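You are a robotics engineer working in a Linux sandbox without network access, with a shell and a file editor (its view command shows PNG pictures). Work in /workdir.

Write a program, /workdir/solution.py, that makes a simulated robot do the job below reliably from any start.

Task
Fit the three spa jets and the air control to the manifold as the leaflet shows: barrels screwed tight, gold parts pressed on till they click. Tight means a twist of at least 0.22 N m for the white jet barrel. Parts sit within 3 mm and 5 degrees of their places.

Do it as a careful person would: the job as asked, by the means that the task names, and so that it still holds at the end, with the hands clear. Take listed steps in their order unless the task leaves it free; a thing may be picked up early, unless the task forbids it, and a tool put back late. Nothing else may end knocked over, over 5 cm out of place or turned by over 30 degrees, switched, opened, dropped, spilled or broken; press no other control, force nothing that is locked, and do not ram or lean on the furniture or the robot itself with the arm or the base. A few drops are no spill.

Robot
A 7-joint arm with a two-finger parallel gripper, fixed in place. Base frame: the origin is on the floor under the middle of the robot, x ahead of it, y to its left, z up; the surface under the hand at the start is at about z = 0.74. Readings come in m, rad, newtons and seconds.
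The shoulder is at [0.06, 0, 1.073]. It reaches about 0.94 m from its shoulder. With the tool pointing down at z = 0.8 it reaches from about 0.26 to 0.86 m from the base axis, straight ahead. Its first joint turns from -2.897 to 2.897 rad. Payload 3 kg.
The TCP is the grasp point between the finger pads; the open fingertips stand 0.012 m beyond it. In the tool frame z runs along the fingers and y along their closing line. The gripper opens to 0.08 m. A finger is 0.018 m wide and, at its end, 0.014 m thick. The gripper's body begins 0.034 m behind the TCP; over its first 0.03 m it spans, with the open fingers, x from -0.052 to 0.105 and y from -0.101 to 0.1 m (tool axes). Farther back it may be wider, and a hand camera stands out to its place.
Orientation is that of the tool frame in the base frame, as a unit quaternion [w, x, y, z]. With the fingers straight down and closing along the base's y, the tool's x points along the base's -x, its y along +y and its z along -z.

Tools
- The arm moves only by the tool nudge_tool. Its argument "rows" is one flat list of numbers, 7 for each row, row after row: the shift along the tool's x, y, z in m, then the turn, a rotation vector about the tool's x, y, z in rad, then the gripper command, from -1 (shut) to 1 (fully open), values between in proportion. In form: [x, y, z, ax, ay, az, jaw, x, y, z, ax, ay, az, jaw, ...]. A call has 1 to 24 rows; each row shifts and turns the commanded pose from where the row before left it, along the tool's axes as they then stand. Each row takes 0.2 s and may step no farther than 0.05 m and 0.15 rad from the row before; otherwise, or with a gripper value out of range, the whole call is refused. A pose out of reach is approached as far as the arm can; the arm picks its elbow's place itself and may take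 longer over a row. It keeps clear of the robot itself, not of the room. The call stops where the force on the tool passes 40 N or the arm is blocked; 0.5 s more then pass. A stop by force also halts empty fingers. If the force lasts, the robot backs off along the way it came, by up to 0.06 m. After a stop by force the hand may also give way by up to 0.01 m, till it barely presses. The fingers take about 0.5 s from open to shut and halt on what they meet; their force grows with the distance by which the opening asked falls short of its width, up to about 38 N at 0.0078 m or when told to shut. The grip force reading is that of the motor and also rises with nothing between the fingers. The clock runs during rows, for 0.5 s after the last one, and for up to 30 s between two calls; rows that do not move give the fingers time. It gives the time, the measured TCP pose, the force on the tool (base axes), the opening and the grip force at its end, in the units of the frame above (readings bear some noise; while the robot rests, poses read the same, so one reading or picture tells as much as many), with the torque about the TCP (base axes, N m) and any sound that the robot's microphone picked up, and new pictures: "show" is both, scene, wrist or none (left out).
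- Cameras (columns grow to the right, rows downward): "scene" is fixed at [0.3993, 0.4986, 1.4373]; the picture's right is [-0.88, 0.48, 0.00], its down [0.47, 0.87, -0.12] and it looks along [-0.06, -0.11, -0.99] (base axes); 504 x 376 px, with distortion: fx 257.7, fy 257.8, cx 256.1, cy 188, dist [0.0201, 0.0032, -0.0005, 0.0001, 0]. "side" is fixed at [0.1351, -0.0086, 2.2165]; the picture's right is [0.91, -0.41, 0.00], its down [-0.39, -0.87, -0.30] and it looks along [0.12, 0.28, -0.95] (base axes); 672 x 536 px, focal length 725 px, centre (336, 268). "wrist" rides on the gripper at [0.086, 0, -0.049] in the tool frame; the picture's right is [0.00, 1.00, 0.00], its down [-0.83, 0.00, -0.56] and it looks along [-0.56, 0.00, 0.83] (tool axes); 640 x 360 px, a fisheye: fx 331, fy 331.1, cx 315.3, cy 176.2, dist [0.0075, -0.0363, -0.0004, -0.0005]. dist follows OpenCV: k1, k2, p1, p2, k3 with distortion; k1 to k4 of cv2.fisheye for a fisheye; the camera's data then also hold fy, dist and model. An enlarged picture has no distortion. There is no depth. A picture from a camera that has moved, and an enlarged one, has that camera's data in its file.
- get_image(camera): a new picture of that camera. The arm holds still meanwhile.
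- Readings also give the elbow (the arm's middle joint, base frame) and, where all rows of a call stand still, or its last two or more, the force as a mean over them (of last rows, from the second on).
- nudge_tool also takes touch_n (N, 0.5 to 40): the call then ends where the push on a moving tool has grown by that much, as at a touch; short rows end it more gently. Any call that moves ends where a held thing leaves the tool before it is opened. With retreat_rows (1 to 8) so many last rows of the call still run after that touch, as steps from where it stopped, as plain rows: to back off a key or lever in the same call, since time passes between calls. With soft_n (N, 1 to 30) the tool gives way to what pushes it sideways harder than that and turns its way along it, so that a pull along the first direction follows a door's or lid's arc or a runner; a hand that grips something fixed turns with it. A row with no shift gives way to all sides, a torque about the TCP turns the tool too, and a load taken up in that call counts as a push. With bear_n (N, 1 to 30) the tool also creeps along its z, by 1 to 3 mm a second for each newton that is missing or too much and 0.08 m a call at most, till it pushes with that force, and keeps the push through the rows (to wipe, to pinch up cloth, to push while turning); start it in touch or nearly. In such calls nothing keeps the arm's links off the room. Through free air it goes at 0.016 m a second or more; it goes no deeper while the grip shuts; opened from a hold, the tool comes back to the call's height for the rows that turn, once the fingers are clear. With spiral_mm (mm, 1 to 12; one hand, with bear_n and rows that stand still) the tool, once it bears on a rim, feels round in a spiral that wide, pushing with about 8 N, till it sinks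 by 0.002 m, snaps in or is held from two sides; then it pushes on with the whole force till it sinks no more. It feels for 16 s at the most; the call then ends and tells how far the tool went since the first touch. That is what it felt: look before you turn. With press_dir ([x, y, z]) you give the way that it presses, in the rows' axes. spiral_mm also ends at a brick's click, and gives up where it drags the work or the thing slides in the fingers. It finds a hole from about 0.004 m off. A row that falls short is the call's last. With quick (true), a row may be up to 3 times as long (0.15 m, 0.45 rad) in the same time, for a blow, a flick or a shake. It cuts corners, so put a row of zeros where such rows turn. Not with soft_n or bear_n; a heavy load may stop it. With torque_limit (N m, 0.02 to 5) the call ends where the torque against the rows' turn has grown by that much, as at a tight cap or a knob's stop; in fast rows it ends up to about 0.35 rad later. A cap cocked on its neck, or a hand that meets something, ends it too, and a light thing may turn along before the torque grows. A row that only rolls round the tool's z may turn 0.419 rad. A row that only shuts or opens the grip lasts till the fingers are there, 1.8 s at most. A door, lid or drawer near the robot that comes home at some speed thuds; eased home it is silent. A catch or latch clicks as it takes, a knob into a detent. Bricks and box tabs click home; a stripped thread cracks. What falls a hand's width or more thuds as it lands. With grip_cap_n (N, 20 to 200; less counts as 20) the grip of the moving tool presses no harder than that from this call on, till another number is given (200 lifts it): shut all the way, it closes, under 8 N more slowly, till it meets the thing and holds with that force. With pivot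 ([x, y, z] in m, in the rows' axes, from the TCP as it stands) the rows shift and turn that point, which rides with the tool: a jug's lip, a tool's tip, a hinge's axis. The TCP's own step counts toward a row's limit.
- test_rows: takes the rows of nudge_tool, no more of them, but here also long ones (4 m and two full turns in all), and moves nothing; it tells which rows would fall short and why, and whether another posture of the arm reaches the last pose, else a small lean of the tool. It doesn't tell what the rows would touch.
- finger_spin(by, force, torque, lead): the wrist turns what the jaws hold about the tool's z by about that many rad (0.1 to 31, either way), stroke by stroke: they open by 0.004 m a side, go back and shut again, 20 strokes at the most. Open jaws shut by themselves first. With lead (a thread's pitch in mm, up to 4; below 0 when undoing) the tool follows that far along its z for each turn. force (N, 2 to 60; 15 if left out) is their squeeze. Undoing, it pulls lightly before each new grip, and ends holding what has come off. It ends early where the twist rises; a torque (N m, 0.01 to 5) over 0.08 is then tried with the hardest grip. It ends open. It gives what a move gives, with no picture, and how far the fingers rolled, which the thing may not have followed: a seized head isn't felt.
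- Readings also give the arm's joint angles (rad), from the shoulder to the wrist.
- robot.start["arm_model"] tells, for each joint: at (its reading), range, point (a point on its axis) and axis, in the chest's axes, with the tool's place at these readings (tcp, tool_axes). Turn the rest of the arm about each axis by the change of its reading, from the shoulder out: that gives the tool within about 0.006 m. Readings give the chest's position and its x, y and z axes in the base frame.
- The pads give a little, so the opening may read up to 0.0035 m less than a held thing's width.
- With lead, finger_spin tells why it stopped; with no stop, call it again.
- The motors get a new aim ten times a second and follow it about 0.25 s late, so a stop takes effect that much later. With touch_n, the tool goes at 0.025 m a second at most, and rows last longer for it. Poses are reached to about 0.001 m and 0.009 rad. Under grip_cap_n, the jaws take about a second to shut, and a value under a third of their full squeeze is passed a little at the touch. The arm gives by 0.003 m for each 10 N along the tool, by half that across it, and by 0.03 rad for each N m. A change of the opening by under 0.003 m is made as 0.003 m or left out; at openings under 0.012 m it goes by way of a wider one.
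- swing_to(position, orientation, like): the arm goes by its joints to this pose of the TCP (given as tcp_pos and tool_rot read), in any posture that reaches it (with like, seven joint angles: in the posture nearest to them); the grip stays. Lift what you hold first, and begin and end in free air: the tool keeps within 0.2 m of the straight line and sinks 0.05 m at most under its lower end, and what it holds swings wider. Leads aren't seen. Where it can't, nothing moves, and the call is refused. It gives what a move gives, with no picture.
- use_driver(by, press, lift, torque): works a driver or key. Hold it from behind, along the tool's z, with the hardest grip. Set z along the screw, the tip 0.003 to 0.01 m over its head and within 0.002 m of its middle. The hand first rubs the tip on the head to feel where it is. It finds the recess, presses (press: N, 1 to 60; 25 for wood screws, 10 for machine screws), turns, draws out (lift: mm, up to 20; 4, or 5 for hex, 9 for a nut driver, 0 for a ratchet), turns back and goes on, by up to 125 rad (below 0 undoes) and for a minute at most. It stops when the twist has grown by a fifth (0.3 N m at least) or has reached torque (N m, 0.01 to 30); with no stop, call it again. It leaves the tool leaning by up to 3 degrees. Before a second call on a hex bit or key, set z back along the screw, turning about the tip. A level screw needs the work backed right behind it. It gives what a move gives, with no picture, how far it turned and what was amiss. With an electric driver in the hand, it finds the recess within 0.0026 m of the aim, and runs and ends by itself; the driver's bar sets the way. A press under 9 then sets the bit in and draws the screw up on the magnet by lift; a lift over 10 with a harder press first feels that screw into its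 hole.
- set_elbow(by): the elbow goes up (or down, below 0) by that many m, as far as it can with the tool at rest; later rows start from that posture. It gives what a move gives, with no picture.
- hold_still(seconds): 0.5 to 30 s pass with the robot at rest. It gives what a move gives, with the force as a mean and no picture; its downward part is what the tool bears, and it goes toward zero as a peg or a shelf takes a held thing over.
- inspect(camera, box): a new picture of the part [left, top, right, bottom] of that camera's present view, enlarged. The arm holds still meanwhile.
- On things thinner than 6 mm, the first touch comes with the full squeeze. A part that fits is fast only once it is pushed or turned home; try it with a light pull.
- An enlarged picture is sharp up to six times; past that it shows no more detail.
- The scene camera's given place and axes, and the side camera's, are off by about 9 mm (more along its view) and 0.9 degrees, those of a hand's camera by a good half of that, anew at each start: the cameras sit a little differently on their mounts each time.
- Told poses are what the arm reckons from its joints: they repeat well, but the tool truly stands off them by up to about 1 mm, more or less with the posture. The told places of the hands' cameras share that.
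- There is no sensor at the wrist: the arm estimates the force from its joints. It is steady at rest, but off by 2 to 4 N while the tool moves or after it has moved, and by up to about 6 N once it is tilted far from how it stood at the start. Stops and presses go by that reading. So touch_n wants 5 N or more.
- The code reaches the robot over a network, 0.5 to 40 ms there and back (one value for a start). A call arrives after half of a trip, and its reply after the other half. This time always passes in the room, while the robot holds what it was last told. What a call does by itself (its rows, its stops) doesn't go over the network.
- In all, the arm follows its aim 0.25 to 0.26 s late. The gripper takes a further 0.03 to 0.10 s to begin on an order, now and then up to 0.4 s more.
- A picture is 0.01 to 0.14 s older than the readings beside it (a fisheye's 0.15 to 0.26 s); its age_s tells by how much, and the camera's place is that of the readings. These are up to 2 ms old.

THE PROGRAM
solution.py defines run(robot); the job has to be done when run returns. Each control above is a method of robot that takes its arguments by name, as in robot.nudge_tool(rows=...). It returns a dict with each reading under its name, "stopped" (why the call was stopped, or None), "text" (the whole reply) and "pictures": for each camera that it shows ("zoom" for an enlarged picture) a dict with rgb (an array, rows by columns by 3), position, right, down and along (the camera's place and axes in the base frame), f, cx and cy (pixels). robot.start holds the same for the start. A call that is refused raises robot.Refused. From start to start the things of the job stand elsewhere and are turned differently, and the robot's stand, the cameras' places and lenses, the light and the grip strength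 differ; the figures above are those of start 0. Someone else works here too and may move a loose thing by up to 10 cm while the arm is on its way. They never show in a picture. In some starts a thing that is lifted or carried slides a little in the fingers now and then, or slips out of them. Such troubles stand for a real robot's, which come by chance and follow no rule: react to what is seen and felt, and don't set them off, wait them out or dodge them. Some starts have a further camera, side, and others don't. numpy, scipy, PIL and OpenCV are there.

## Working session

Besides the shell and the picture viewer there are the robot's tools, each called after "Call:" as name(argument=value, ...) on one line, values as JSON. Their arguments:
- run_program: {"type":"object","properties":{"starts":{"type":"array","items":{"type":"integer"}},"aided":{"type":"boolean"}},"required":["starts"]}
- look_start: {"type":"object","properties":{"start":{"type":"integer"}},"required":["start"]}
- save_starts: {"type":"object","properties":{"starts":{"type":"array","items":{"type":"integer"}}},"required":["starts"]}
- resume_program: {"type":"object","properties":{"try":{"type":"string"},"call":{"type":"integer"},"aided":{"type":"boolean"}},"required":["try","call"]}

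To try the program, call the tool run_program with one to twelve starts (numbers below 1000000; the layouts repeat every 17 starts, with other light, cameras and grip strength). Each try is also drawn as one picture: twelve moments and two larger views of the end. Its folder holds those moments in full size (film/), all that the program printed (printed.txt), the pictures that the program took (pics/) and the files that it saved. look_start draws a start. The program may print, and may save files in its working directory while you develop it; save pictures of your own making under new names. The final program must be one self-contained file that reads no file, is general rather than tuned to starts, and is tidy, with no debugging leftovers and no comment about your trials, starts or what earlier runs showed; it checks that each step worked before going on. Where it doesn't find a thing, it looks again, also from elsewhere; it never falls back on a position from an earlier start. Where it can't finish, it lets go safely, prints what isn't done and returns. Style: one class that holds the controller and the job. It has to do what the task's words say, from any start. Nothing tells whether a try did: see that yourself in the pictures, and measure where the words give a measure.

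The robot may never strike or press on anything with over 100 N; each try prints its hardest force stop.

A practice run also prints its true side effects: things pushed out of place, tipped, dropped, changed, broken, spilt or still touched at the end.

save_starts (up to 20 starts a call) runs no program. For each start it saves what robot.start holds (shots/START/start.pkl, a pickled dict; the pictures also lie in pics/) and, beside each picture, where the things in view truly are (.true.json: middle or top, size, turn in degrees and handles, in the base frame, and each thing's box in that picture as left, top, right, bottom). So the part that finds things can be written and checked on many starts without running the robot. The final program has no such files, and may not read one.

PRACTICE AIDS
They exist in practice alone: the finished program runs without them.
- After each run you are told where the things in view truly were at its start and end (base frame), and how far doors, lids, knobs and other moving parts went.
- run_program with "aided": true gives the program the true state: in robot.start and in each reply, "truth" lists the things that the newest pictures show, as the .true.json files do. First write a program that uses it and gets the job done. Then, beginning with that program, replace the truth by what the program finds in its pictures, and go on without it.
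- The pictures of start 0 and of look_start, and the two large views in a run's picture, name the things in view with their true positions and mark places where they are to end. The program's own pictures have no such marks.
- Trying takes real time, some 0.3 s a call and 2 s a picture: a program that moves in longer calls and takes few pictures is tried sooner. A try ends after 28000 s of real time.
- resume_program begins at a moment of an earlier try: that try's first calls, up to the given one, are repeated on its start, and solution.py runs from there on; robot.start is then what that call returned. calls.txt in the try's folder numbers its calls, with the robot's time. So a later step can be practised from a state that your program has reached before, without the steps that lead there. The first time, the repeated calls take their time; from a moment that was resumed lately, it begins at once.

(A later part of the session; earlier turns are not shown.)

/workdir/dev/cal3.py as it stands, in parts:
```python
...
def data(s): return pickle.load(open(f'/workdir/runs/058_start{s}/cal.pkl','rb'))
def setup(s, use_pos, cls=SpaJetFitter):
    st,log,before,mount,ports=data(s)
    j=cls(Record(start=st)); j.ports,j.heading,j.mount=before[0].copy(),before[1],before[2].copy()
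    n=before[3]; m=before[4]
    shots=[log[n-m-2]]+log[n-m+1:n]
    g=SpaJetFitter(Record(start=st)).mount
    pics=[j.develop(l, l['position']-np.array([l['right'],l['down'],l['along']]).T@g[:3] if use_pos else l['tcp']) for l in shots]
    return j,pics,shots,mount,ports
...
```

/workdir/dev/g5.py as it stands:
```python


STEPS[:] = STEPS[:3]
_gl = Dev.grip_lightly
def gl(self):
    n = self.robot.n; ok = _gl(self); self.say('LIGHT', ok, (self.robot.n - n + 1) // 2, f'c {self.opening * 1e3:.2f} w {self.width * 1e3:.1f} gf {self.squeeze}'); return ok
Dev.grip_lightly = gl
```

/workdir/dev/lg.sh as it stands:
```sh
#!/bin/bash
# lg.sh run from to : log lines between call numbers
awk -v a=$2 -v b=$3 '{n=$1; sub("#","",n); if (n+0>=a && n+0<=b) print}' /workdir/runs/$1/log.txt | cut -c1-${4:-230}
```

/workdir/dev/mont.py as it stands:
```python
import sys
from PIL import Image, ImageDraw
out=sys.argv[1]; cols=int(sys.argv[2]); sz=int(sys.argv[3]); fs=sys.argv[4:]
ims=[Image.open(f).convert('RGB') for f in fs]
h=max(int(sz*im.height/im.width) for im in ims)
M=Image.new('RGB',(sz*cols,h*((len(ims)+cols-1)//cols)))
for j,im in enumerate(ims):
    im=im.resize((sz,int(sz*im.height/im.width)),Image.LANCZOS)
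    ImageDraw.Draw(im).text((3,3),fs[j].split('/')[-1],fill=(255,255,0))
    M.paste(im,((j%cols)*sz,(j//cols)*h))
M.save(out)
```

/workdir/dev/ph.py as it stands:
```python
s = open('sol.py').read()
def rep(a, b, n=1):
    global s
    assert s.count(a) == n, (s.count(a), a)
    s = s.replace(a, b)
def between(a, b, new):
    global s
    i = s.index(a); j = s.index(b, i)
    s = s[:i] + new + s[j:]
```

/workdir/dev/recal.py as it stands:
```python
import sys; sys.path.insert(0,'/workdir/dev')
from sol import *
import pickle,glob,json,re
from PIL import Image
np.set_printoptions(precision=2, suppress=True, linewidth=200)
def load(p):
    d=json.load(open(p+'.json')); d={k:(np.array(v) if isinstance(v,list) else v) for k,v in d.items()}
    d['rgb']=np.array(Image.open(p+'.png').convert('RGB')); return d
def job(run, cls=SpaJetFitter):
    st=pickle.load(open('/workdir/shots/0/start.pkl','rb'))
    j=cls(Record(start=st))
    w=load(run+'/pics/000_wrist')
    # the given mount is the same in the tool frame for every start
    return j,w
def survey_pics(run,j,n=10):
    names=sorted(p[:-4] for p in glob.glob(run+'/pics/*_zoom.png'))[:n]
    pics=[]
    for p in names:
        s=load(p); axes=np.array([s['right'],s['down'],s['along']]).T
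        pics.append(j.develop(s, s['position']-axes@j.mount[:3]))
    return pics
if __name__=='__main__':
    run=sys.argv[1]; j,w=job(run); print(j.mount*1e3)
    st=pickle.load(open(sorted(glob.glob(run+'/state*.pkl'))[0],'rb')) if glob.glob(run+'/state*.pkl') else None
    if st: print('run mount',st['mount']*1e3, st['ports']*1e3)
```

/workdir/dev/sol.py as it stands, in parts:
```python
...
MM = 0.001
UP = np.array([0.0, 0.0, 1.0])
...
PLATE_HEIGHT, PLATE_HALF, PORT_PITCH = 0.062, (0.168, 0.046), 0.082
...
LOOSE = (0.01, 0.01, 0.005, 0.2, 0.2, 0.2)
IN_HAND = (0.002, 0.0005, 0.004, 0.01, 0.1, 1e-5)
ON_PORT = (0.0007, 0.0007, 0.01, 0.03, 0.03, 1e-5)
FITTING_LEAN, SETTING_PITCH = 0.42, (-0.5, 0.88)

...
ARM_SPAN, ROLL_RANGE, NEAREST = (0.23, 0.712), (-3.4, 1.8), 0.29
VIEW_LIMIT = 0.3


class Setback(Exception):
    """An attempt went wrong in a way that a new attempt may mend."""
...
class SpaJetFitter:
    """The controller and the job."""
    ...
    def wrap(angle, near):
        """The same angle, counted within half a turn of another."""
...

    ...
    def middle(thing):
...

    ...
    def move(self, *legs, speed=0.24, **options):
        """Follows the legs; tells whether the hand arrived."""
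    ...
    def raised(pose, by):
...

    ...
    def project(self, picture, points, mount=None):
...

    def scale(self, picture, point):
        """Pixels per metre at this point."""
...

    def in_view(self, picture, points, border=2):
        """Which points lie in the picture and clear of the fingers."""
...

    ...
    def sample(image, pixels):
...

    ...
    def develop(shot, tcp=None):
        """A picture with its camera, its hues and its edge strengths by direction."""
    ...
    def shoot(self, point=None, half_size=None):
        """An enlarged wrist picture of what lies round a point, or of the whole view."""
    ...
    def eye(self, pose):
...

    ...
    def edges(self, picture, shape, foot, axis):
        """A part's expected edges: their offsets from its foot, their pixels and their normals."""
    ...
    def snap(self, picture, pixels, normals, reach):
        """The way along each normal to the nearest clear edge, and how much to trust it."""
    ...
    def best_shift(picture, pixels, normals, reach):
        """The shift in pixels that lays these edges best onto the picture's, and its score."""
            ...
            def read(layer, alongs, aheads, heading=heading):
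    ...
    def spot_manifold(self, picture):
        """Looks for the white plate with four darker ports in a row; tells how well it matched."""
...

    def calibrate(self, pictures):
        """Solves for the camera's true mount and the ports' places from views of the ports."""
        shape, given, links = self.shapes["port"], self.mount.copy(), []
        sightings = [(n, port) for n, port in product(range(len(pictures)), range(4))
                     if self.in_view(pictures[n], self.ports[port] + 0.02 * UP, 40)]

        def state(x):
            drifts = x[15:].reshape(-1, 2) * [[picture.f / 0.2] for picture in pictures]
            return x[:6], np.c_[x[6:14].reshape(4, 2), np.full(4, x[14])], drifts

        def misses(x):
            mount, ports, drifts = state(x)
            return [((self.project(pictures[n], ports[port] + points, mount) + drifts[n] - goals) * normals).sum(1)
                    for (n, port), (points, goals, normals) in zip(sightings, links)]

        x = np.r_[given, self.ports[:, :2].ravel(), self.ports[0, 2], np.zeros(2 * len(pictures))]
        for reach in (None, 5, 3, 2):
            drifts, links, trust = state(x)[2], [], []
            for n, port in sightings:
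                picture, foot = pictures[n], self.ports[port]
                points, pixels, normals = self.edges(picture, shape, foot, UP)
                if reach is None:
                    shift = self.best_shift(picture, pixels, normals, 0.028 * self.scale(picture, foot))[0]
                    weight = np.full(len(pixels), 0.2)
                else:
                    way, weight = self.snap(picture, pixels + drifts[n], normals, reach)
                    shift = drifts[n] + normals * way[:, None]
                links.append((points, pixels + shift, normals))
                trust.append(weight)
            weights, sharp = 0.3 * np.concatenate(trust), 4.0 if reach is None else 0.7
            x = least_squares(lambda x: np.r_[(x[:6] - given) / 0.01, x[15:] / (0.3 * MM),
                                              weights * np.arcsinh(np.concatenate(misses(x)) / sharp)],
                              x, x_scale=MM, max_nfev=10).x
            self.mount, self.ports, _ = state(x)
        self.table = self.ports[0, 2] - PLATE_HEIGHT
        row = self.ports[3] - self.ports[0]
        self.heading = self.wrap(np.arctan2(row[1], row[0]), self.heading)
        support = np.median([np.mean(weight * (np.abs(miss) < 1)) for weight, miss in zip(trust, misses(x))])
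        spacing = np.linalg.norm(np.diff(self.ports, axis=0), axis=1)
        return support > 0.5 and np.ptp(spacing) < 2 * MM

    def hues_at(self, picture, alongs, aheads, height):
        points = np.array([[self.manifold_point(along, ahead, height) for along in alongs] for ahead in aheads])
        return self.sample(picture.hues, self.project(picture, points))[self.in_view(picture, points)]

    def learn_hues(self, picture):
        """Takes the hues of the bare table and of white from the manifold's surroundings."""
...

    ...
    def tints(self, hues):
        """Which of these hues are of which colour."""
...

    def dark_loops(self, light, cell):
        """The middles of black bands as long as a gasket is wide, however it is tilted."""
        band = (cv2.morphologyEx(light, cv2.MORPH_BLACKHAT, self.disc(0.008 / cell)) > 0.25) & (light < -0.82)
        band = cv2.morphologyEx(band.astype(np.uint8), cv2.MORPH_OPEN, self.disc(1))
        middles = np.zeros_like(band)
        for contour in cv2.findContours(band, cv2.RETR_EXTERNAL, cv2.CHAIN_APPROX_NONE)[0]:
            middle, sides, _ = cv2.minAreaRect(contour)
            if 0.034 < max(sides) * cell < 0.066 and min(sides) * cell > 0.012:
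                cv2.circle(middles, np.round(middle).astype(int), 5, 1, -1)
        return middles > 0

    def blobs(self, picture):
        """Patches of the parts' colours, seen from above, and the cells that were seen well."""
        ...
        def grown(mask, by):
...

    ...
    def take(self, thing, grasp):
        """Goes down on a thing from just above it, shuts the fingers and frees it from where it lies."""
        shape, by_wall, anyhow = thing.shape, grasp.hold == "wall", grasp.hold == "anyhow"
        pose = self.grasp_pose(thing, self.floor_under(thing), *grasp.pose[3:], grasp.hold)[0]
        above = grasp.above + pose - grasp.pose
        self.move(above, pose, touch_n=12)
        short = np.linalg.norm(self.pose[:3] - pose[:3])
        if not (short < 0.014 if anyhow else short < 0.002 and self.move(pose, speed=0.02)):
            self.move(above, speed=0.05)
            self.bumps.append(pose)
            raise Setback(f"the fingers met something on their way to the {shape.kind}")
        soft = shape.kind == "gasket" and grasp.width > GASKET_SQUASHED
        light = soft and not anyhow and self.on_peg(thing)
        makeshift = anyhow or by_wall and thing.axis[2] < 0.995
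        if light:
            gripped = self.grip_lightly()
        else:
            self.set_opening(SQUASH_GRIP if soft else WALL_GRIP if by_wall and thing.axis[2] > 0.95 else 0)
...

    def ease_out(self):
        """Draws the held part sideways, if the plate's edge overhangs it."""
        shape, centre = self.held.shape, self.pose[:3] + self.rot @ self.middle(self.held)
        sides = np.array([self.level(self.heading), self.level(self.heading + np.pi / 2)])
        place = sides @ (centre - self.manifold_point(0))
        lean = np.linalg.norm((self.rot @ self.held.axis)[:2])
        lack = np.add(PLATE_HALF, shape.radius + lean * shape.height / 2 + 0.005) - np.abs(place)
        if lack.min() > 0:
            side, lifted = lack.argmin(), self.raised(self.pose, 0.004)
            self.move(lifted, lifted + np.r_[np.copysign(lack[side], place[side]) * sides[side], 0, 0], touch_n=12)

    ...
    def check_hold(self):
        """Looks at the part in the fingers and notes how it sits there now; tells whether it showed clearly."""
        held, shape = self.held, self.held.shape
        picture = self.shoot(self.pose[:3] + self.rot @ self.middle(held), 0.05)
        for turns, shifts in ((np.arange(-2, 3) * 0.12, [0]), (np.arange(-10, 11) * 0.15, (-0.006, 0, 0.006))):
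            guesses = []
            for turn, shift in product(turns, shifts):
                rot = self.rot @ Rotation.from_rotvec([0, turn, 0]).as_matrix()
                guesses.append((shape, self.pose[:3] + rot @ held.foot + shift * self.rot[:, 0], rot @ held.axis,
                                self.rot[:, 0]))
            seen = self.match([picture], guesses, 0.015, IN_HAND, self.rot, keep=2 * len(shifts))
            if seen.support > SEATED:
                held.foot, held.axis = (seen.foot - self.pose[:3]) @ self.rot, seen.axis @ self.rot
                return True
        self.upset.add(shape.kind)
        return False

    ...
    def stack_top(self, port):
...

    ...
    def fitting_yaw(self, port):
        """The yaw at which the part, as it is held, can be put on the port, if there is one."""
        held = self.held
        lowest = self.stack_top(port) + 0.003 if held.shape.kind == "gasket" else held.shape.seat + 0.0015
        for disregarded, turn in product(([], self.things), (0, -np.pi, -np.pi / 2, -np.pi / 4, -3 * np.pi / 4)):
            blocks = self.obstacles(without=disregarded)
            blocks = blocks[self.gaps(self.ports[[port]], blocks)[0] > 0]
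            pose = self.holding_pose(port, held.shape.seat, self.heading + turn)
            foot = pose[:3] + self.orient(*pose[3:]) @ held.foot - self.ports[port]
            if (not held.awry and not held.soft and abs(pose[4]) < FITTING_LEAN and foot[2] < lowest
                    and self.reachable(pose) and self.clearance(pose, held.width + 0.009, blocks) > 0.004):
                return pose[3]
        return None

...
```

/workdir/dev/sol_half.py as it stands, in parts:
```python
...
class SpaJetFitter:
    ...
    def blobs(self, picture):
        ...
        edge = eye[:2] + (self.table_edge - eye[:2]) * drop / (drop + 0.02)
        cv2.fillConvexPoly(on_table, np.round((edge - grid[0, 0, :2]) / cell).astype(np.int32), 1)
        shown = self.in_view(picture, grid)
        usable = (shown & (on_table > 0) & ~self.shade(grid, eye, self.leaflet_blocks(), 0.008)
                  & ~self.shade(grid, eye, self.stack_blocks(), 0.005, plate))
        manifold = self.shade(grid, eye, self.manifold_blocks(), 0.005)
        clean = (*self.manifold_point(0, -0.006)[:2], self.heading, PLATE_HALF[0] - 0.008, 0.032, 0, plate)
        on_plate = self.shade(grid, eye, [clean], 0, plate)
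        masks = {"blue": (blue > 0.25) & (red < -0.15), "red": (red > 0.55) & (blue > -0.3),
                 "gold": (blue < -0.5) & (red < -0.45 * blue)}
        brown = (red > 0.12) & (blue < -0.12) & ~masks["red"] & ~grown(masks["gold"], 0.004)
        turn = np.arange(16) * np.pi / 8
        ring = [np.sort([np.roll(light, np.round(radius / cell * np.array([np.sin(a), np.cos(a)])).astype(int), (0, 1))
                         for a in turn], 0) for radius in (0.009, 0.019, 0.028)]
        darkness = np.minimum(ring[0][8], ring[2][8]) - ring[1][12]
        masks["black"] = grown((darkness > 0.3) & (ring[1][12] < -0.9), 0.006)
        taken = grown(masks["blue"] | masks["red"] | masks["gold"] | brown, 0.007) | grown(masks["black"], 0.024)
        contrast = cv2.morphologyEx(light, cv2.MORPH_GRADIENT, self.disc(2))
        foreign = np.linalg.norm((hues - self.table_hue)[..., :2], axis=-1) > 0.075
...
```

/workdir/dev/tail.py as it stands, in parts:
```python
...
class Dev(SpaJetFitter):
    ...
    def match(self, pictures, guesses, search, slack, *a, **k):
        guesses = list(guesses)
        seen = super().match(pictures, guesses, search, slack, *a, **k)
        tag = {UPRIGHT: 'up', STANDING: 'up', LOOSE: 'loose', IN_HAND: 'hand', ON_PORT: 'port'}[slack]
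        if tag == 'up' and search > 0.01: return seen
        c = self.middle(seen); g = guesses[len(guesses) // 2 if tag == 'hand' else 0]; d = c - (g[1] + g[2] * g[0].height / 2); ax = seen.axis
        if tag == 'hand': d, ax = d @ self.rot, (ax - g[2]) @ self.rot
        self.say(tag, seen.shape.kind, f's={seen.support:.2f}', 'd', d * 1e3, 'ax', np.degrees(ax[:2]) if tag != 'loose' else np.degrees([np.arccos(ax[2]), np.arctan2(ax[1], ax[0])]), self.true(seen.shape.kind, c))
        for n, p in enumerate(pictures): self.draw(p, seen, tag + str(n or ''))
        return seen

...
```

View /tmp/cal.png

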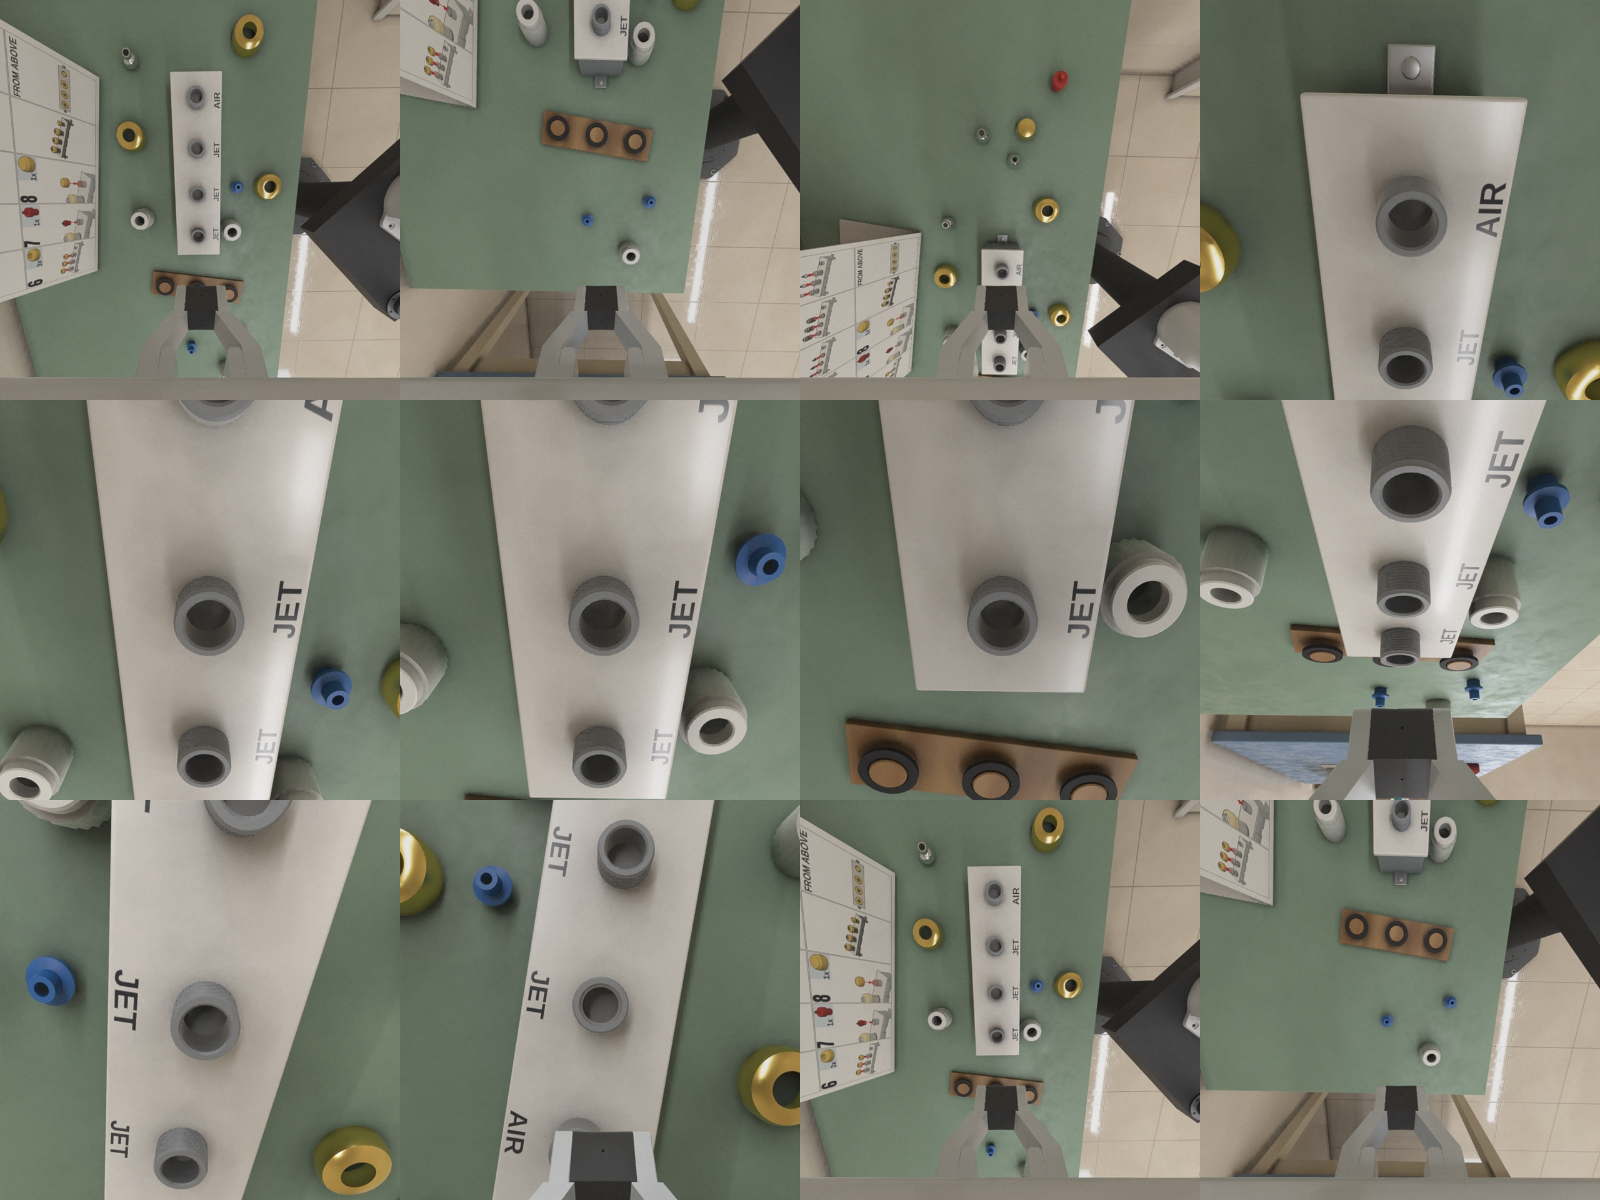

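```bash
cd /workdir/dev; cp sol.py sol_v6.py; python3 - <<'EOF'
exec(open('ph.py').read())
between('''    def calibrate(self, pictures):''','''    def hues_at(''','''    def calibrate(self, pictures):
        """Solves for the camera's true mount and the ports' places; tells whether all views then agree."""
        shape, given = self.shapes["port"], self.mount.copy()

        def state(x):
            drifts = x[15:].reshape(-1, 2) * [[picture.f / 0.2] for picture in pictures]
            return x[:6], np.c_[x[6:14].reshape(4, 2), np.full(4, x[14])], drifts

        def misses(x):
            mount, ports, drifts = state(x)
            return [((self.project(pictures[n], ports[port] + points, mount) + drifts[n] - goals) * normals).sum(1)
                    for n, port, points, goals, normals in links]

        x = np.r_[given, self.ports[:, :2].ravel(), self.ports[0, 2], np.zeros(2 * len(pictures))]
        for search, reach in ((0.032, 4), (0.012, 4), (0.006, 2), (None, 5), (None, 3), (None, 2)):
            drifts, links, trust = state(x)[2], [], []
            for (n, picture), (port, foot) in product(enumerate(pictures), enumerate(self.ports)):
                if not self.in_view(picture, foot + 0.02 * UP, 40):
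                    continue
                points, pixels, normals = self.edges(picture, shape, foot, UP)
                if search:
                    shift = self.best_shift(picture, pixels, normals, search * self.scale(picture, foot))[0]
                    points, normals, weight = points.mean(0, keepdims=True), np.eye(2), np.full(2, 5.0)
                    goals = self.project(picture, foot + points) + shift
                else:
                    way, weight = self.snap(picture, pixels + drifts[n], normals, reach)
                    goals = pixels + drifts[n] + normals * way[:, None]
                links.append((n, port, points, goals, normals))
                trust.append(weight)
            weights, sharp = 0.3 * np.concatenate(trust), reach if search else 0.7
            x = least_squares(lambda x: np.r_[(x[:6] - given) / 0.01, x[15:] / (0.3 * MM),
                                              weights * np.arcsinh(np.concatenate(misses(x)) / sharp)],
                              x, x_scale=MM, max_nfev=30 if search else 10).x
            self.mount, self.ports, _ = state(x)
        self.table = self.ports[0, 2] - PLATE_HEIGHT
        row = self.ports[3] - self.ports[0]
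        self.heading = self.wrap(np.arctan2(row[1], row[0]), self.heading)
        supports = np.zeros(len(pictures))
        for (n, *_), weight, miss in zip(links, trust, misses(x)):
            supports[n] = max(supports[n], np.mean(weight * (np.abs(miss) < 1)))
        self.sup = supports
        spacing = np.linalg.norm(np.diff(self.ports, axis=0), axis=1)
        return supports[1:].min() > 0.45 and np.ptp(spacing) < 2 * MM

''')
open('sol.py','w').write(s)
EOF
cat > cal6.py <<'EOF'
from cal3 import *
import time
from multiprocessing import Pool
def one(s):
    if s<0:
        st,log,before,mount,ports=data(-s); j=SpaJetFitter(Record(start=st)); pics=[j.develop(l,l['tcp']) for l in [log[0]]+log[3:10]]; j.spot_manifold(pics[0])
    else: j,pics,shots,mount,ports=setup(s,0)
    t=time.time(); ok=j.calibrate(pics)
    return f'{s} {ok} mount {j.mount*1e3} mid {j.ports.mean(0)*1e3} sup {(j.sup*100).astype(int)} t {time.time()-t:.1f}'
with Pool(2) as P:
    for o in P.imap(one,[34,-18,17,18,19,20,21,22,23,24,25,26,27]): print(o)
EOF
OMP_NUM_THREADS=1 OPENBLAS_NUM_THREADS=1 python3 cal6.py
```

```text
34 True mount [ -1.1 -37.9 -83.1  -9.4  -3.4  16.2] mid [421.5 350.2 802. ] sup [73 81 91 90 90 92 92 85] t 6.6
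-18 True mount [  -0.9  -41.8 -102.9   -4.4    3.9   -3.2] mid [456.3 314.7 802.7] sup [76 90 92 88 87 93 85 84] t 6.3
17 True mount [   1.   -44.8 -101.4    4.1   -0.5   -4.1] mid [421.5 349.9 802.2] sup [85 92 90 90 91 95 88 93] t 6.0
18 True mount [  -0.7  -42.3 -102.5   -5.2    3.1   -3.1] mid [456.2 314.7 802. ] sup [77 81 86 87 88 93 87 85] t 5.5
19 True mount [  0.3 -41.6 -93.2   1.8  -2.    2.5] mid [420.6 349.9 802.2] sup [73 80 87 87 89 93 89 83] t 5.1
20 True mount [  0.1 -40.9 -89.6   1.6   8.1  -2.3] mid [420.2 491.6 801.7] sup [57 75 85 85 86 89 82 71] t 5.2
21 True mount [  2.1 -43.9 -93.5  -4.2   1.7  10.1] mid [350.4 420.2 801.4] sup [75 87 92 92 93 96 91 85] t 6.3
22 True mount [ -0.9 -42.  -93.    2.4  10.9   3.6] mid [456.  385.8 801.9] sup [73 78 87 88 87 93 85 86] t 5.9
23 True mount [ -0.9 -47.5 -93.8  -4.8   5.    6.3] mid [644.3  49.3 802.5] sup [63 76 88 88 87 90 83 87] t 6.0
24 True mount [  5.  -42.  -98.4  -6.1   1.7  10.8] mid [ 385.3 -314.3  802.7] sup [77 90 90 90 90 96 88 87] t 6.8
25 True mount [ -1.8 -40.8 -88.1  -5.2   1.   11.7] mid [420.9 349.7 802.1] sup [72 85 91 91 88 94 87 82] t 6.5
26 True mount [ -2.4 -45.1 -82.4  -4.2   1.5  -1.2] mid [385.6 385.3 802.5] sup [72 79 87 90 90 91 87 75] t 5.8
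27 True mount [ -4.5 -38.4 -89.2  -4.1  -4.   -2.3] mid [ 385.5 -314.8  802.4] sup [81 82 89 91 91 96 90 89] t 5.0
```

```bash
cd /workdir; sed -i '/self.sup = supports/d' dev/sol.py; dev/lg.sh 055_start13 22 330 175 | grep -v "^   #.*nudge_tool {} \[\]" | grep -v "things -\| up gasket\|loose gasket s=0.9\|loose gasket s=1.0" | head -90
```

```text
#22 t=39 up spout s=0.56 d [-1.9  1.3 -0. ] ax [-0.  0.] true-off [ 1.4 -0.4 -0.5] tilt 0
#22 t=39 survey ports [[578.3, 262.3, 802.0], [404.7, 435.9, 802.0]] n 17 [] leaflet True
#22 t=39 ===== gasket 1
#25 t=59 up nozzle s=0.86 d [-0.6  0.6 -0. ] ax [-0.  0.] true-off [ 0.4  0.4 -0.4] tilt 0
#27 t=62 take gasket [313.2 486.6 758.8] s=0.79 square yaw 3.06 pitch 0.00 room 3
#32 t=68 LIGHT True 2 c 45.55 w 45.9 gf 0.3
#34 t=70 held [0.3 0.  2.8] w=45.9
#36 t=73 hand gasket s=0.98 d [ 0.2  0.2 -0.7] ax [0.  0.9] true-off [-0.4  1.2 -1.1] tilt 1
#40 t=78 set down [191.3 439.1 751.9] tilt 1 pitch 0.00
#42 t=81 REJECTED gasket False [191.3 439.1 751.9] true-off [-1.3  0.9 -9.9] tilt 0
#42 t=81 overview [463.2 377.4 740. ]
#44 t=85 overview [548.  462.3 740. ]
#46 t=89 overview [364.2 278.4 740. ]
#48 t=93 overview [647.  193.6 740. ]
#50 t=97 overview [731.9 278.4 740. ]
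#52 t=101 up spout s=0.54 d [-3.6 -2.2 -0. ] ax [0. 0.] true-off [ 3.8  2.2 -0.5] tilt 0
#52 t=101 up spout s=0.45 d [-0.3 -4.4  0. ] ax [0. 0.] true-off [-0.2  4.5 -0.5] tilt 0
#52 t=101 overview [548.   94.6 740. ]
#54 t=106 overview [279.3 561.3 740. ]
#60 t=120 take gasket [190.9 438.7 741.3] s=0.87 wall yaw 2.36 pitch 0.00 room 40
#63 t=125 held [-0.2 17.8 11.7] w=8.3
#65 t=130 hand gasket s=0.71 d [ 0.7  0.9 -1.7] ax [ 0.4 -2.4] true-off [-0.1  1.1 -1. ] tilt 2
#67 t=135 hand gasket s=0.76 d [ 0.1 -0.1  3.1] ax [2.5 1.9] true-off [-0.5  0.8 -0.5] tilt 2
#72 t=140 set down [611.8 408.6 743.1] tilt 2 pitch 0.01
#72 t=140 SETBACK the gasket had shifted in the fingers
#72 t=140 ===== gasket 1
#76 t=147 take gasket [612.3 408.4 741.4] s=0.82 wall yaw 3.41 pitch 0.00 room 14
#79 t=151 held [ 0.3 17.8 11.3] w=8.3
#81 t=154 hand gasket s=0.76 d [ 0.6  0.6 -1.1] ax [ 2.1 -1.7] true-off [-0.5  1.3 -1.3] tilt 2
   #82 nudge_tool {} ['stopped in row 11: the held thing left the tool'] F [-0.3, -1.5, 0.8] z 778.4
#83 t=158 SETBACK the gasket slipped out of the fingers
#83 t=158 ===== gasket 1
#92 t=172 take gasket [595.3 422.1 741.4] s=1.00 wall yaw 3.40 pitch 0.00 room 11
#95 t=177 held [-0.4 17.8 11.6] w=8.6
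#97 t=180 hand gasket s=0.58 d [-0.   1.  -1.8] ax [ 0.9 -1.5] true-off [ 1.5  1.  -0.4] tilt 3
#97 t=180 hand gasket s=0.70 d [ 1.7  0.2 -2.8] ax [ 0.8 -1.8] true-off [-0.3  1.6 -1.5] tilt 3
#99 t=186 hand gasket s=0.74 d [-0.6  0.2  0.5] ax [-0.2 -0.8] true-off [-0.4  0.5 -1.1] tilt 3
#104 t=192 set down [611.3 408.9 745.4] tilt 3 pitch 0.01
#104 t=192 SETBACK the gasket had shifted in the fingers
#104 t=192 ===== gasket 1
#111 t=202 take gasket [611.9 409.2 741.3] s=1.00 wall yaw 3.40 pitch 0.00 room 14
#114 t=206 held [-0.1 17.8 11.8] w=8.3
#116 t=209 hand gasket s=0.74 d [0.5 0.3 2.1] ax [-0.3  0.9] true-off [ 0.4  1.2 -0.8] tilt 1
#119 t=213 inserted true-off [-0.4  0.8 18. ] tilt 1 [-0.3  0.1 18.5] F [0.7, -0.6, 0.0]
#124 t=218 port gasket s=0.89 d [-0.1  0.1  0.9] ax [-0.1  0. ] true-off [-0.3  0.6 -0.9] tilt 0
#124 t=218 ===== gasket 2
#129 t=224 loose gasket s=0.86 d [-0.3  0.3  1.3] ax [  0.1 165.9] true-off [-0.6  1.6 -1.3] tilt 0
#131 t=228 take gasket [364.4 547.6 759. ] s=0.86 square yaw 1.48 pitch 0.00 room 7
#138 t=236 LIGHT True 3 c 45.65 w 45.9 gf 0.6
#140 t=238 held [-0.1  0.   2.6] w=45.9
#142 t=241 hand gasket s=0.93 d [ 0.2  0.1 -0.5] ax [-0.   0.9] true-off [-0.1  1.1 -1. ] tilt 1
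#146 t=246 set down [311.2 679.4 752.2] tilt 1 pitch 0.00
#153 t=256 take gasket [311.8 679.7 741.2] s=0.98 wall yaw 2.70 pitch 0.00 room 16
#156 t=260 held [-0.7 17.8 11.9] w=8.3
#158 t=265 hand gasket s=0.58 d [-0.6  1.  -1.7] ax [ 0.4 -1.7] true-off [ 1.7  0.7 -0.7] tilt 3
#158 t=265 hand gasket s=0.58 d [-0.6  1.  -1.7] ax [ 0.4 -1.7] true-off [ 1.7  0.7 -0.7] tilt 3
#160 t=270 hand gasket s=0.59 d [-0.7  1.  -1.5] ax [ 0.9 -2.3] true-off [0.4 2.  0. ] tilt 3
#160 t=270 hand gasket s=0.59 d [-0.7  1.  -1.5] ax [ 0.9 -2.3] true-off [0.4 2.  0. ] tilt 3
#164 t=277 set down [611.7 409.3 743.1] tilt 0 pitch -0.00
#164 t=277 SETBACK the gasket had shifted in the fingers
#164 t=277 ===== gasket 2
#171 t=287 take gasket [612.8 410.  741.4] s=1.00 wall yaw 3.41 pitch 0.00 room 15
#174 t=291 held [-0.1 17.8 11.9] w=8.3
#176 t=294 hand gasket s=0.58 d [-1.2  1.  -1.4] ax [ 0.5 -1.5] true-off [ 1.2  0.2 -0.6] tilt 3
#176 t=294 hand gasket s=0.58 d [-1.2  1.  -1.4] ax [ 0.5 -1.5] true-off [ 1.2  0.2 -0.6] tilt 3
#178 t=300 hand gasket s=0.61 d [-0.6  0.7 -1.5] ax [ 0.6 -2.5] true-off [-0.1  1.1 -0.9] tilt 3
#178 t=300 hand gasket s=0.61 d [-0.6  0.7 -1.5] ax [ 0.6 -2.5] true-off [-0.1  1.1 -0.9] tilt 3
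#182 t=307 set down [551.6 469.1 742.1] tilt 0 pitch 0.00
#182 t=307 SETBACK the gasket had shifted in the fingers
#182 t=307 ===== gasket 2
#189 t=316 SETBACK the gasket is no longer where it was
#189 t=316 ===== gasket 2
#191 t=319 overview [552.1 468.9 742.8]
#193 t=323 REJECTED gasket True [552.1 468.9 742.8] true-off [-32.1 -53.9  -0.8] tilt 0
#200 t=338 take gasket [521.2 414.8 740.9] s=0.94 square yaw 3.93 pitch -0.25 room 12
#205 t=346 SETBACK the fingers missed the gasket
#205 t=346 ===== gasket 2
#212 t=359 take gasket [519.6 417.2 740.8] s=0.93 square yaw 3.93 pitch -0.25 room 12
   #215 nudge_tool {} ['stopped in row 1: the force on the tool passed its limit at 40 N (the readings are from after the stop)'] F [0.2, -1.3, 2.4] z 757.4
#218 t=366 SETBACK the fingers missed the gasket
#218 t=366 ===== gasket 2
#223 t=375 loose gasket s=0.86 d [-0.4  0.2  1.7] ax [  0.1 156.7] true-off [-0.2  1.6 -1.7] tilt 0
#225 t=379 take gasket [416.3 608.6 758.9] s=0.86 square yaw 1.66 pitch 0.00 room 8
#238 t=393 LIGHT True 6 c 44.80 w 44.6 gf 0.3
#240 t=394 held [0.1 0.  2.8] w=44.6
#242 t=397 hand gasket s=0.91 d [0.1 0.1 0.1] ax [ 0.1 -0. ] true-off [-0.5  0.8 -1.3] tilt 0
#246 t=402 set down [341.9 678.9 751.4] tilt 0 pitch -0.00
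#253 t=414 take gasket [342.7 678.9 741.5] s=0.99 wall yaw 2.70 pitch 0.00 room 25
#256 t=418 held [ 0.  17.8 11.6] w=8.3
#258 t=423 hand gasket s=0.75 d [ 0.3  0.2 -1. ] ax [ 0.1 -1.7] true-off [-0.6  1.5 -1.4] tilt 2
```

```bash
cd /workdir; ls runs/055_start13/pics | grep png | sed -n 12,22p | tr '\n' ' '; grep -n "inspect" runs/055_start13/calls.txt | sed -n 10,17p; python3 dev/mont.py /tmp/m.png 3 500 $(ls runs/055_start13/pics/*zoom.png | sed -n '1p;2p;15p')
```

```text
025_zoom.png 027_zoom.png 031_zoom.png 034_zoom.png 042_zoom.png 045_zoom.png 052_zoom.png 054_zoom.png 057_zoom.png 059_zoom.png 062_zoom.png 22:22 38.8 s inspect
25:25 58.9 s inspect
27:27 62.3 s inspect
34:34 70.3 s inspect
36:36 73.4 s inspect
42:42 81.5 s inspect
44:44 85.1 s inspect
46:46 88.9 s inspect
```

View /tmp/m.png

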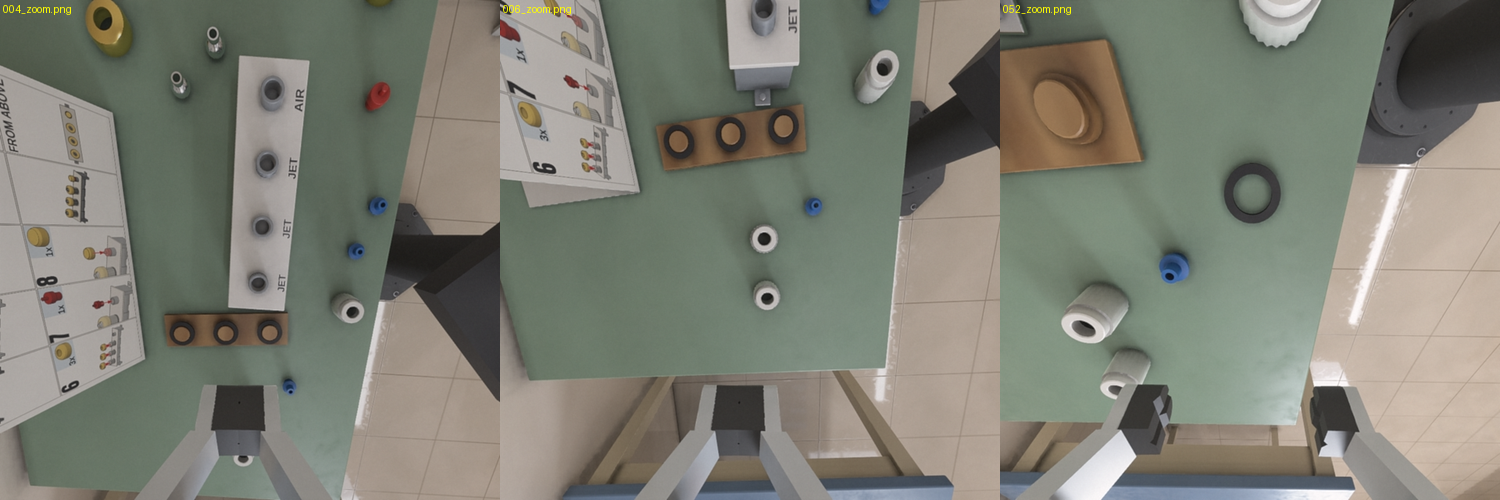

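```bash
cd /workdir/dev; cat > b1.py <<'EOF'
exec(open('/workdir/dev/recal.py').read().split("if __name__")[0])
def state(path):
    j=SpaJetFitter.__new__(SpaJetFitter); vars(j).update(pickle.load(open('/workdir/runs/'+path,'rb'))); return j
def pic(j,p,given=np.array([-0.66,-45,-88.25])*1e-3):
    s=load('/workdir/runs/'+p); axes=np.array([s['right'],s['down'],s['along']]).T
    return j.develop(s, s['position']-axes@given)
if __name__=='__main__':
    j=state('055_start13/state022.pkl'); p=pic(j,'055_start13/pics/052_zoom')
    for b in j.blobs(p)[0]: print(b.colour,b.point*1e3,b.length,b.breadth)
    print(j.white_hue,j.table_hue)
    c=np.array([0.190,0.440,0.742]); t=np.arange(16)*np.pi/8
    for r in (0.009,0.019,0.028):
        pts=c+r*np.c_[np.cos(t),np.sin(t),0*t]
        print(r,np.sort(j.sample(p.hues,j.project(p,pts[None]))[0,:,2]-j.white_hue[2]))
EOF
python3 b1.py
```

```text
blue [196.22 530.7  759.98] 0.028637821197509766 0.02545584297180176
pale [191.72 436.2  759.98] 0.042 0.0405
[ 0.04 -0.02  5.09] [-0.11 -0.13  4.71]
0.009 [-0.29 -0.29 -0.29 -0.28 -0.27 -0.26 -0.25 -0.24 -0.23 -0.22 -0.22 -0.2  -0.2  -0.19 -0.19 -0.19]
0.019 [-1.01 -1.   -0.99 -0.99 -0.95 -0.95 -0.93 -0.92 -0.92 -0.91 -0.9  -0.89 -0.87 -0.87 -0.87 -0.86]
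0.028 [-0.33 -0.31 -0.28 -0.26 -0.24 -0.22 -0.19 -0.18 -0.18 -0.16 -0.14 -0.13 -0.12 -0.12 -0.12 -0.12]
```

```bash
cd /workdir/dev; grep -n "tints\|\"black\"" sol.py; cat > b2.py <<'EOF'
from cal3 import *
from multiprocessing import Pool
def one(s):
    st,log,before,mount,ports=data(s); j=SpaJetFitter(Record(start=st)); j.mount,j.ports=mount,ports; j.table=ports[0,2]-PLATE_HEIGHT
    row=ports[3]-ports[0]; j.heading=np.arctan2(row[1],row[0])
    n=before[3]-before[4]-2; pics=[j.develop(l,l['tcp']) for l in log[n:n+3]]
    j.learn_hues(pics[0]); out=f'{s} table {j.table_hue[2]-j.white_hue[2]:.2f} '
    T={tuple(t['centre']):t['name'] for l in log for t in l['truth']}
    t=np.arange(16)*np.pi/8
    for p in pics:
        for c,name in T.items():
            c=np.array(c)
            if not j.in_view(p,c,30): continue
            v=[np.sort(j.sample(p.hues,j.project(p,(c+r*np.c_[np.cos(t),np.sin(t),0*t])[None]))[0,:,2]-j.white_hue[2]) for r in (0.009,0.019,0.028)]
            d=min(v[0][8],v[2][8])-v[1][12]
            if 'gasket' in name or d>0.1: out+=f'[{name.split()[-1][:3]} {v[1][12]:.2f} {d:.2f}] '
    return out
with Pool(2) as P:
    for o in P.imap(one,[34,17,18,19,20,21,22,23,24,25,26,27]): print(o)
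EOF
python3 b2.py
```

```text
41:    "gasket": ("black", 46, 3, 2, 0),
921:    def tints(self, hues):
925:                "gold": (blue < -0.5) & (red < -0.45 * blue), "black": light < -0.9}
959:        masks = self.tints(hues)
965:        masks["black"] = grown((darkness > 0.3) & (ring[1][12] < -0.9), 0.006)
967:            masks["black"] |= self.dark_loops(light + np.maximum(np.maximum(red, blue), 0), cell)
968:        taken = grown(masks["blue"] | masks["red"] | masks["gold"] | brown, 0.007) | grown(masks["black"], 0.024)
1006:            if blob.colour == "black" and self.strip is not None:
34 table -0.41 [gas -1.04 0.56] [gas -0.98 0.46] [gas -0.99 0.40] [gas -1.24 0.37] [gas -1.32 0.47] [gas -1.23 0.39] 
17 table -0.41 [gas -1.06 0.59] [gas -1.06 0.51] [gas -1.08 0.53] [gas -1.33 0.38] [gas -1.35 0.43] [gas -1.29 0.42] 
18 table -0.41 [gas -1.07 0.41] [gas -1.12 0.44] [gas -1.16 0.51] [gas -1.23 0.45] 
19 table -0.45 [gas -1.02 0.53] [gas -1.15 0.49] [gas -1.19 0.46] [gas -1.04 0.44] [gas -1.05 0.52] [gas -1.09 0.46] 
20 table -0.45 [gas -1.09 0.16] [gas -1.09 0.38] [gas -1.05 0.45] [gas -1.19 0.51] [gas -1.22 0.47] 
21 table -0.44 [gas -1.02 0.56] [gas -1.12 0.51] [gas -1.16 0.48] [gas -1.24 0.43] [gas -1.28 0.51] [gas -1.33 0.48] 
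22 table -0.42 [gas -0.95 0.53] [gas -1.03 0.51] [gas -1.08 0.42] [gas -1.07 0.40] [gas -1.07 0.49] [gas -1.12 0.43] 
23 table -0.38 [gas -0.93 0.53] [gas -1.01 0.50] [gas -1.08 0.47] [gas -0.97 0.44] [gas -1.01 0.52] [gas -1.05 0.45] 
24 table -0.43 [gas -0.94 0.22] [gas -0.35 -0.48] [gas -1.24 0.45] [gas -1.27 0.54] [gas -1.32 0.49] 
25 table -0.37 [gas -0.96 0.53] [gas -0.98 0.24] [gas -1.20 0.48] [gas -1.22 0.49] [gas -1.24 0.45] 
26 table -0.42 [gas -0.98 0.51] [gas -1.13 0.48] [gas -1.19 0.47] [gas -1.06 0.46] [gas -1.13 0.51] [gas -1.19 0.48] 
27 table -0.44 [gas -0.97 0.58] [gas -1.05 0.53] [gas -1.12 0.42] [gas -1.15 0.37] [gas -1.18 0.47] [gas -1.17 0.46] 
```

```bash
cd /workdir/dev; python3 - <<'EOF'
exec(open('ph.py').read())
between('''    def tints(self, hues):''','''    def dark_loops(''','')
rep('''        masks = self.tints(hues)
''','''        masks = {"blue": (blue > 0.25) & (red < -0.15), "red": (red > 0.55) & (blue > -0.3),
                 "gold": (blue < -0.5) & (red < -0.45 * blue)}
''')
rep('''grown((darkness > 0.3) & (ring[1][12] < -0.9), 0.006)''','''grown((darkness > 0.26) & (ring[1][12] < BLACK), 0.006)''')
rep('''> 0.25) & (light < -0.82)''','''> 0.25) & (light < BLACK)''')
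rep('''VIEW_LIMIT = 0.3
''','''VIEW_LIMIT = 0.3
# The log of the brightness, against the white plate's, under which a thing counts as black.
BLACK = -0.75
''')
rep('''IN_HAND = (0.002, 0.0005, 0.004, 0.01, 0.1, 1e-5)
''','''IN_HAND = (0.002, 0.0005, 0.004, 0.01, 0.1, 1e-5)
BENT_IN_HAND = (0.002, 0.001, 0.004, 0.08, 0.1, 1e-5)
''')
rep('''        held, shape = self.held, self.held.shape
        picture = self.shoot(self.pose[:3] + self.rot @ self.middle(held), 0.05)
''','''        held, shape = self.held, self.held.shape
        slack = BENT_IN_HAND if shape.kind == "gasket" else IN_HAND
        picture = self.shoot(self.pose[:3] + self.rot @ self.middle(held), 0.05)
''')
rep('''0.015, IN_HAND, self.rot, keep''','''0.015, slack, self.rot, keep''')
rep('''self.stack_top(port) + 0.003 if held.shape.kind''','''self.stack_top(port) + 0.005 if held.shape.kind''')
rep('''        short = np.linalg.norm(self.pose[:3] - pose[:3])
''','''        short = np.linalg.norm(self.pose[:3] - pose[:3])
        if by_wall and thing.axis[2] > 0.995 and short < 0.002:
            pose[2] = self.feel_floor() + 0.5 * MM
''')
rep('''    def ease_out(self):''','''    def feel_floor(self):
        """The TCP's height at which the fingertips touch what lies just under them."""
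        self.move(self.raised(self.pose, -0.007), speed=0.012, touch_n=8)
        return self.pose[2]

    def ease_out(self):''')
open('sol.py','w').write(s)
EOF
sed -i "s/IN_HAND: 'hand', /IN_HAND: 'hand', BENT_IN_HAND: 'hand', /" tail.py; cat mk.sh; cd ..; dev/mk.sh dev/g5.py
```

```text
#!/bin/bash
cd /workdir; cat dev/sol.py dev/tail.py $1 > solution.py; python3 -m py_compile solution.py; python3 -m pyflakes solution.py 2>/dev/null
```

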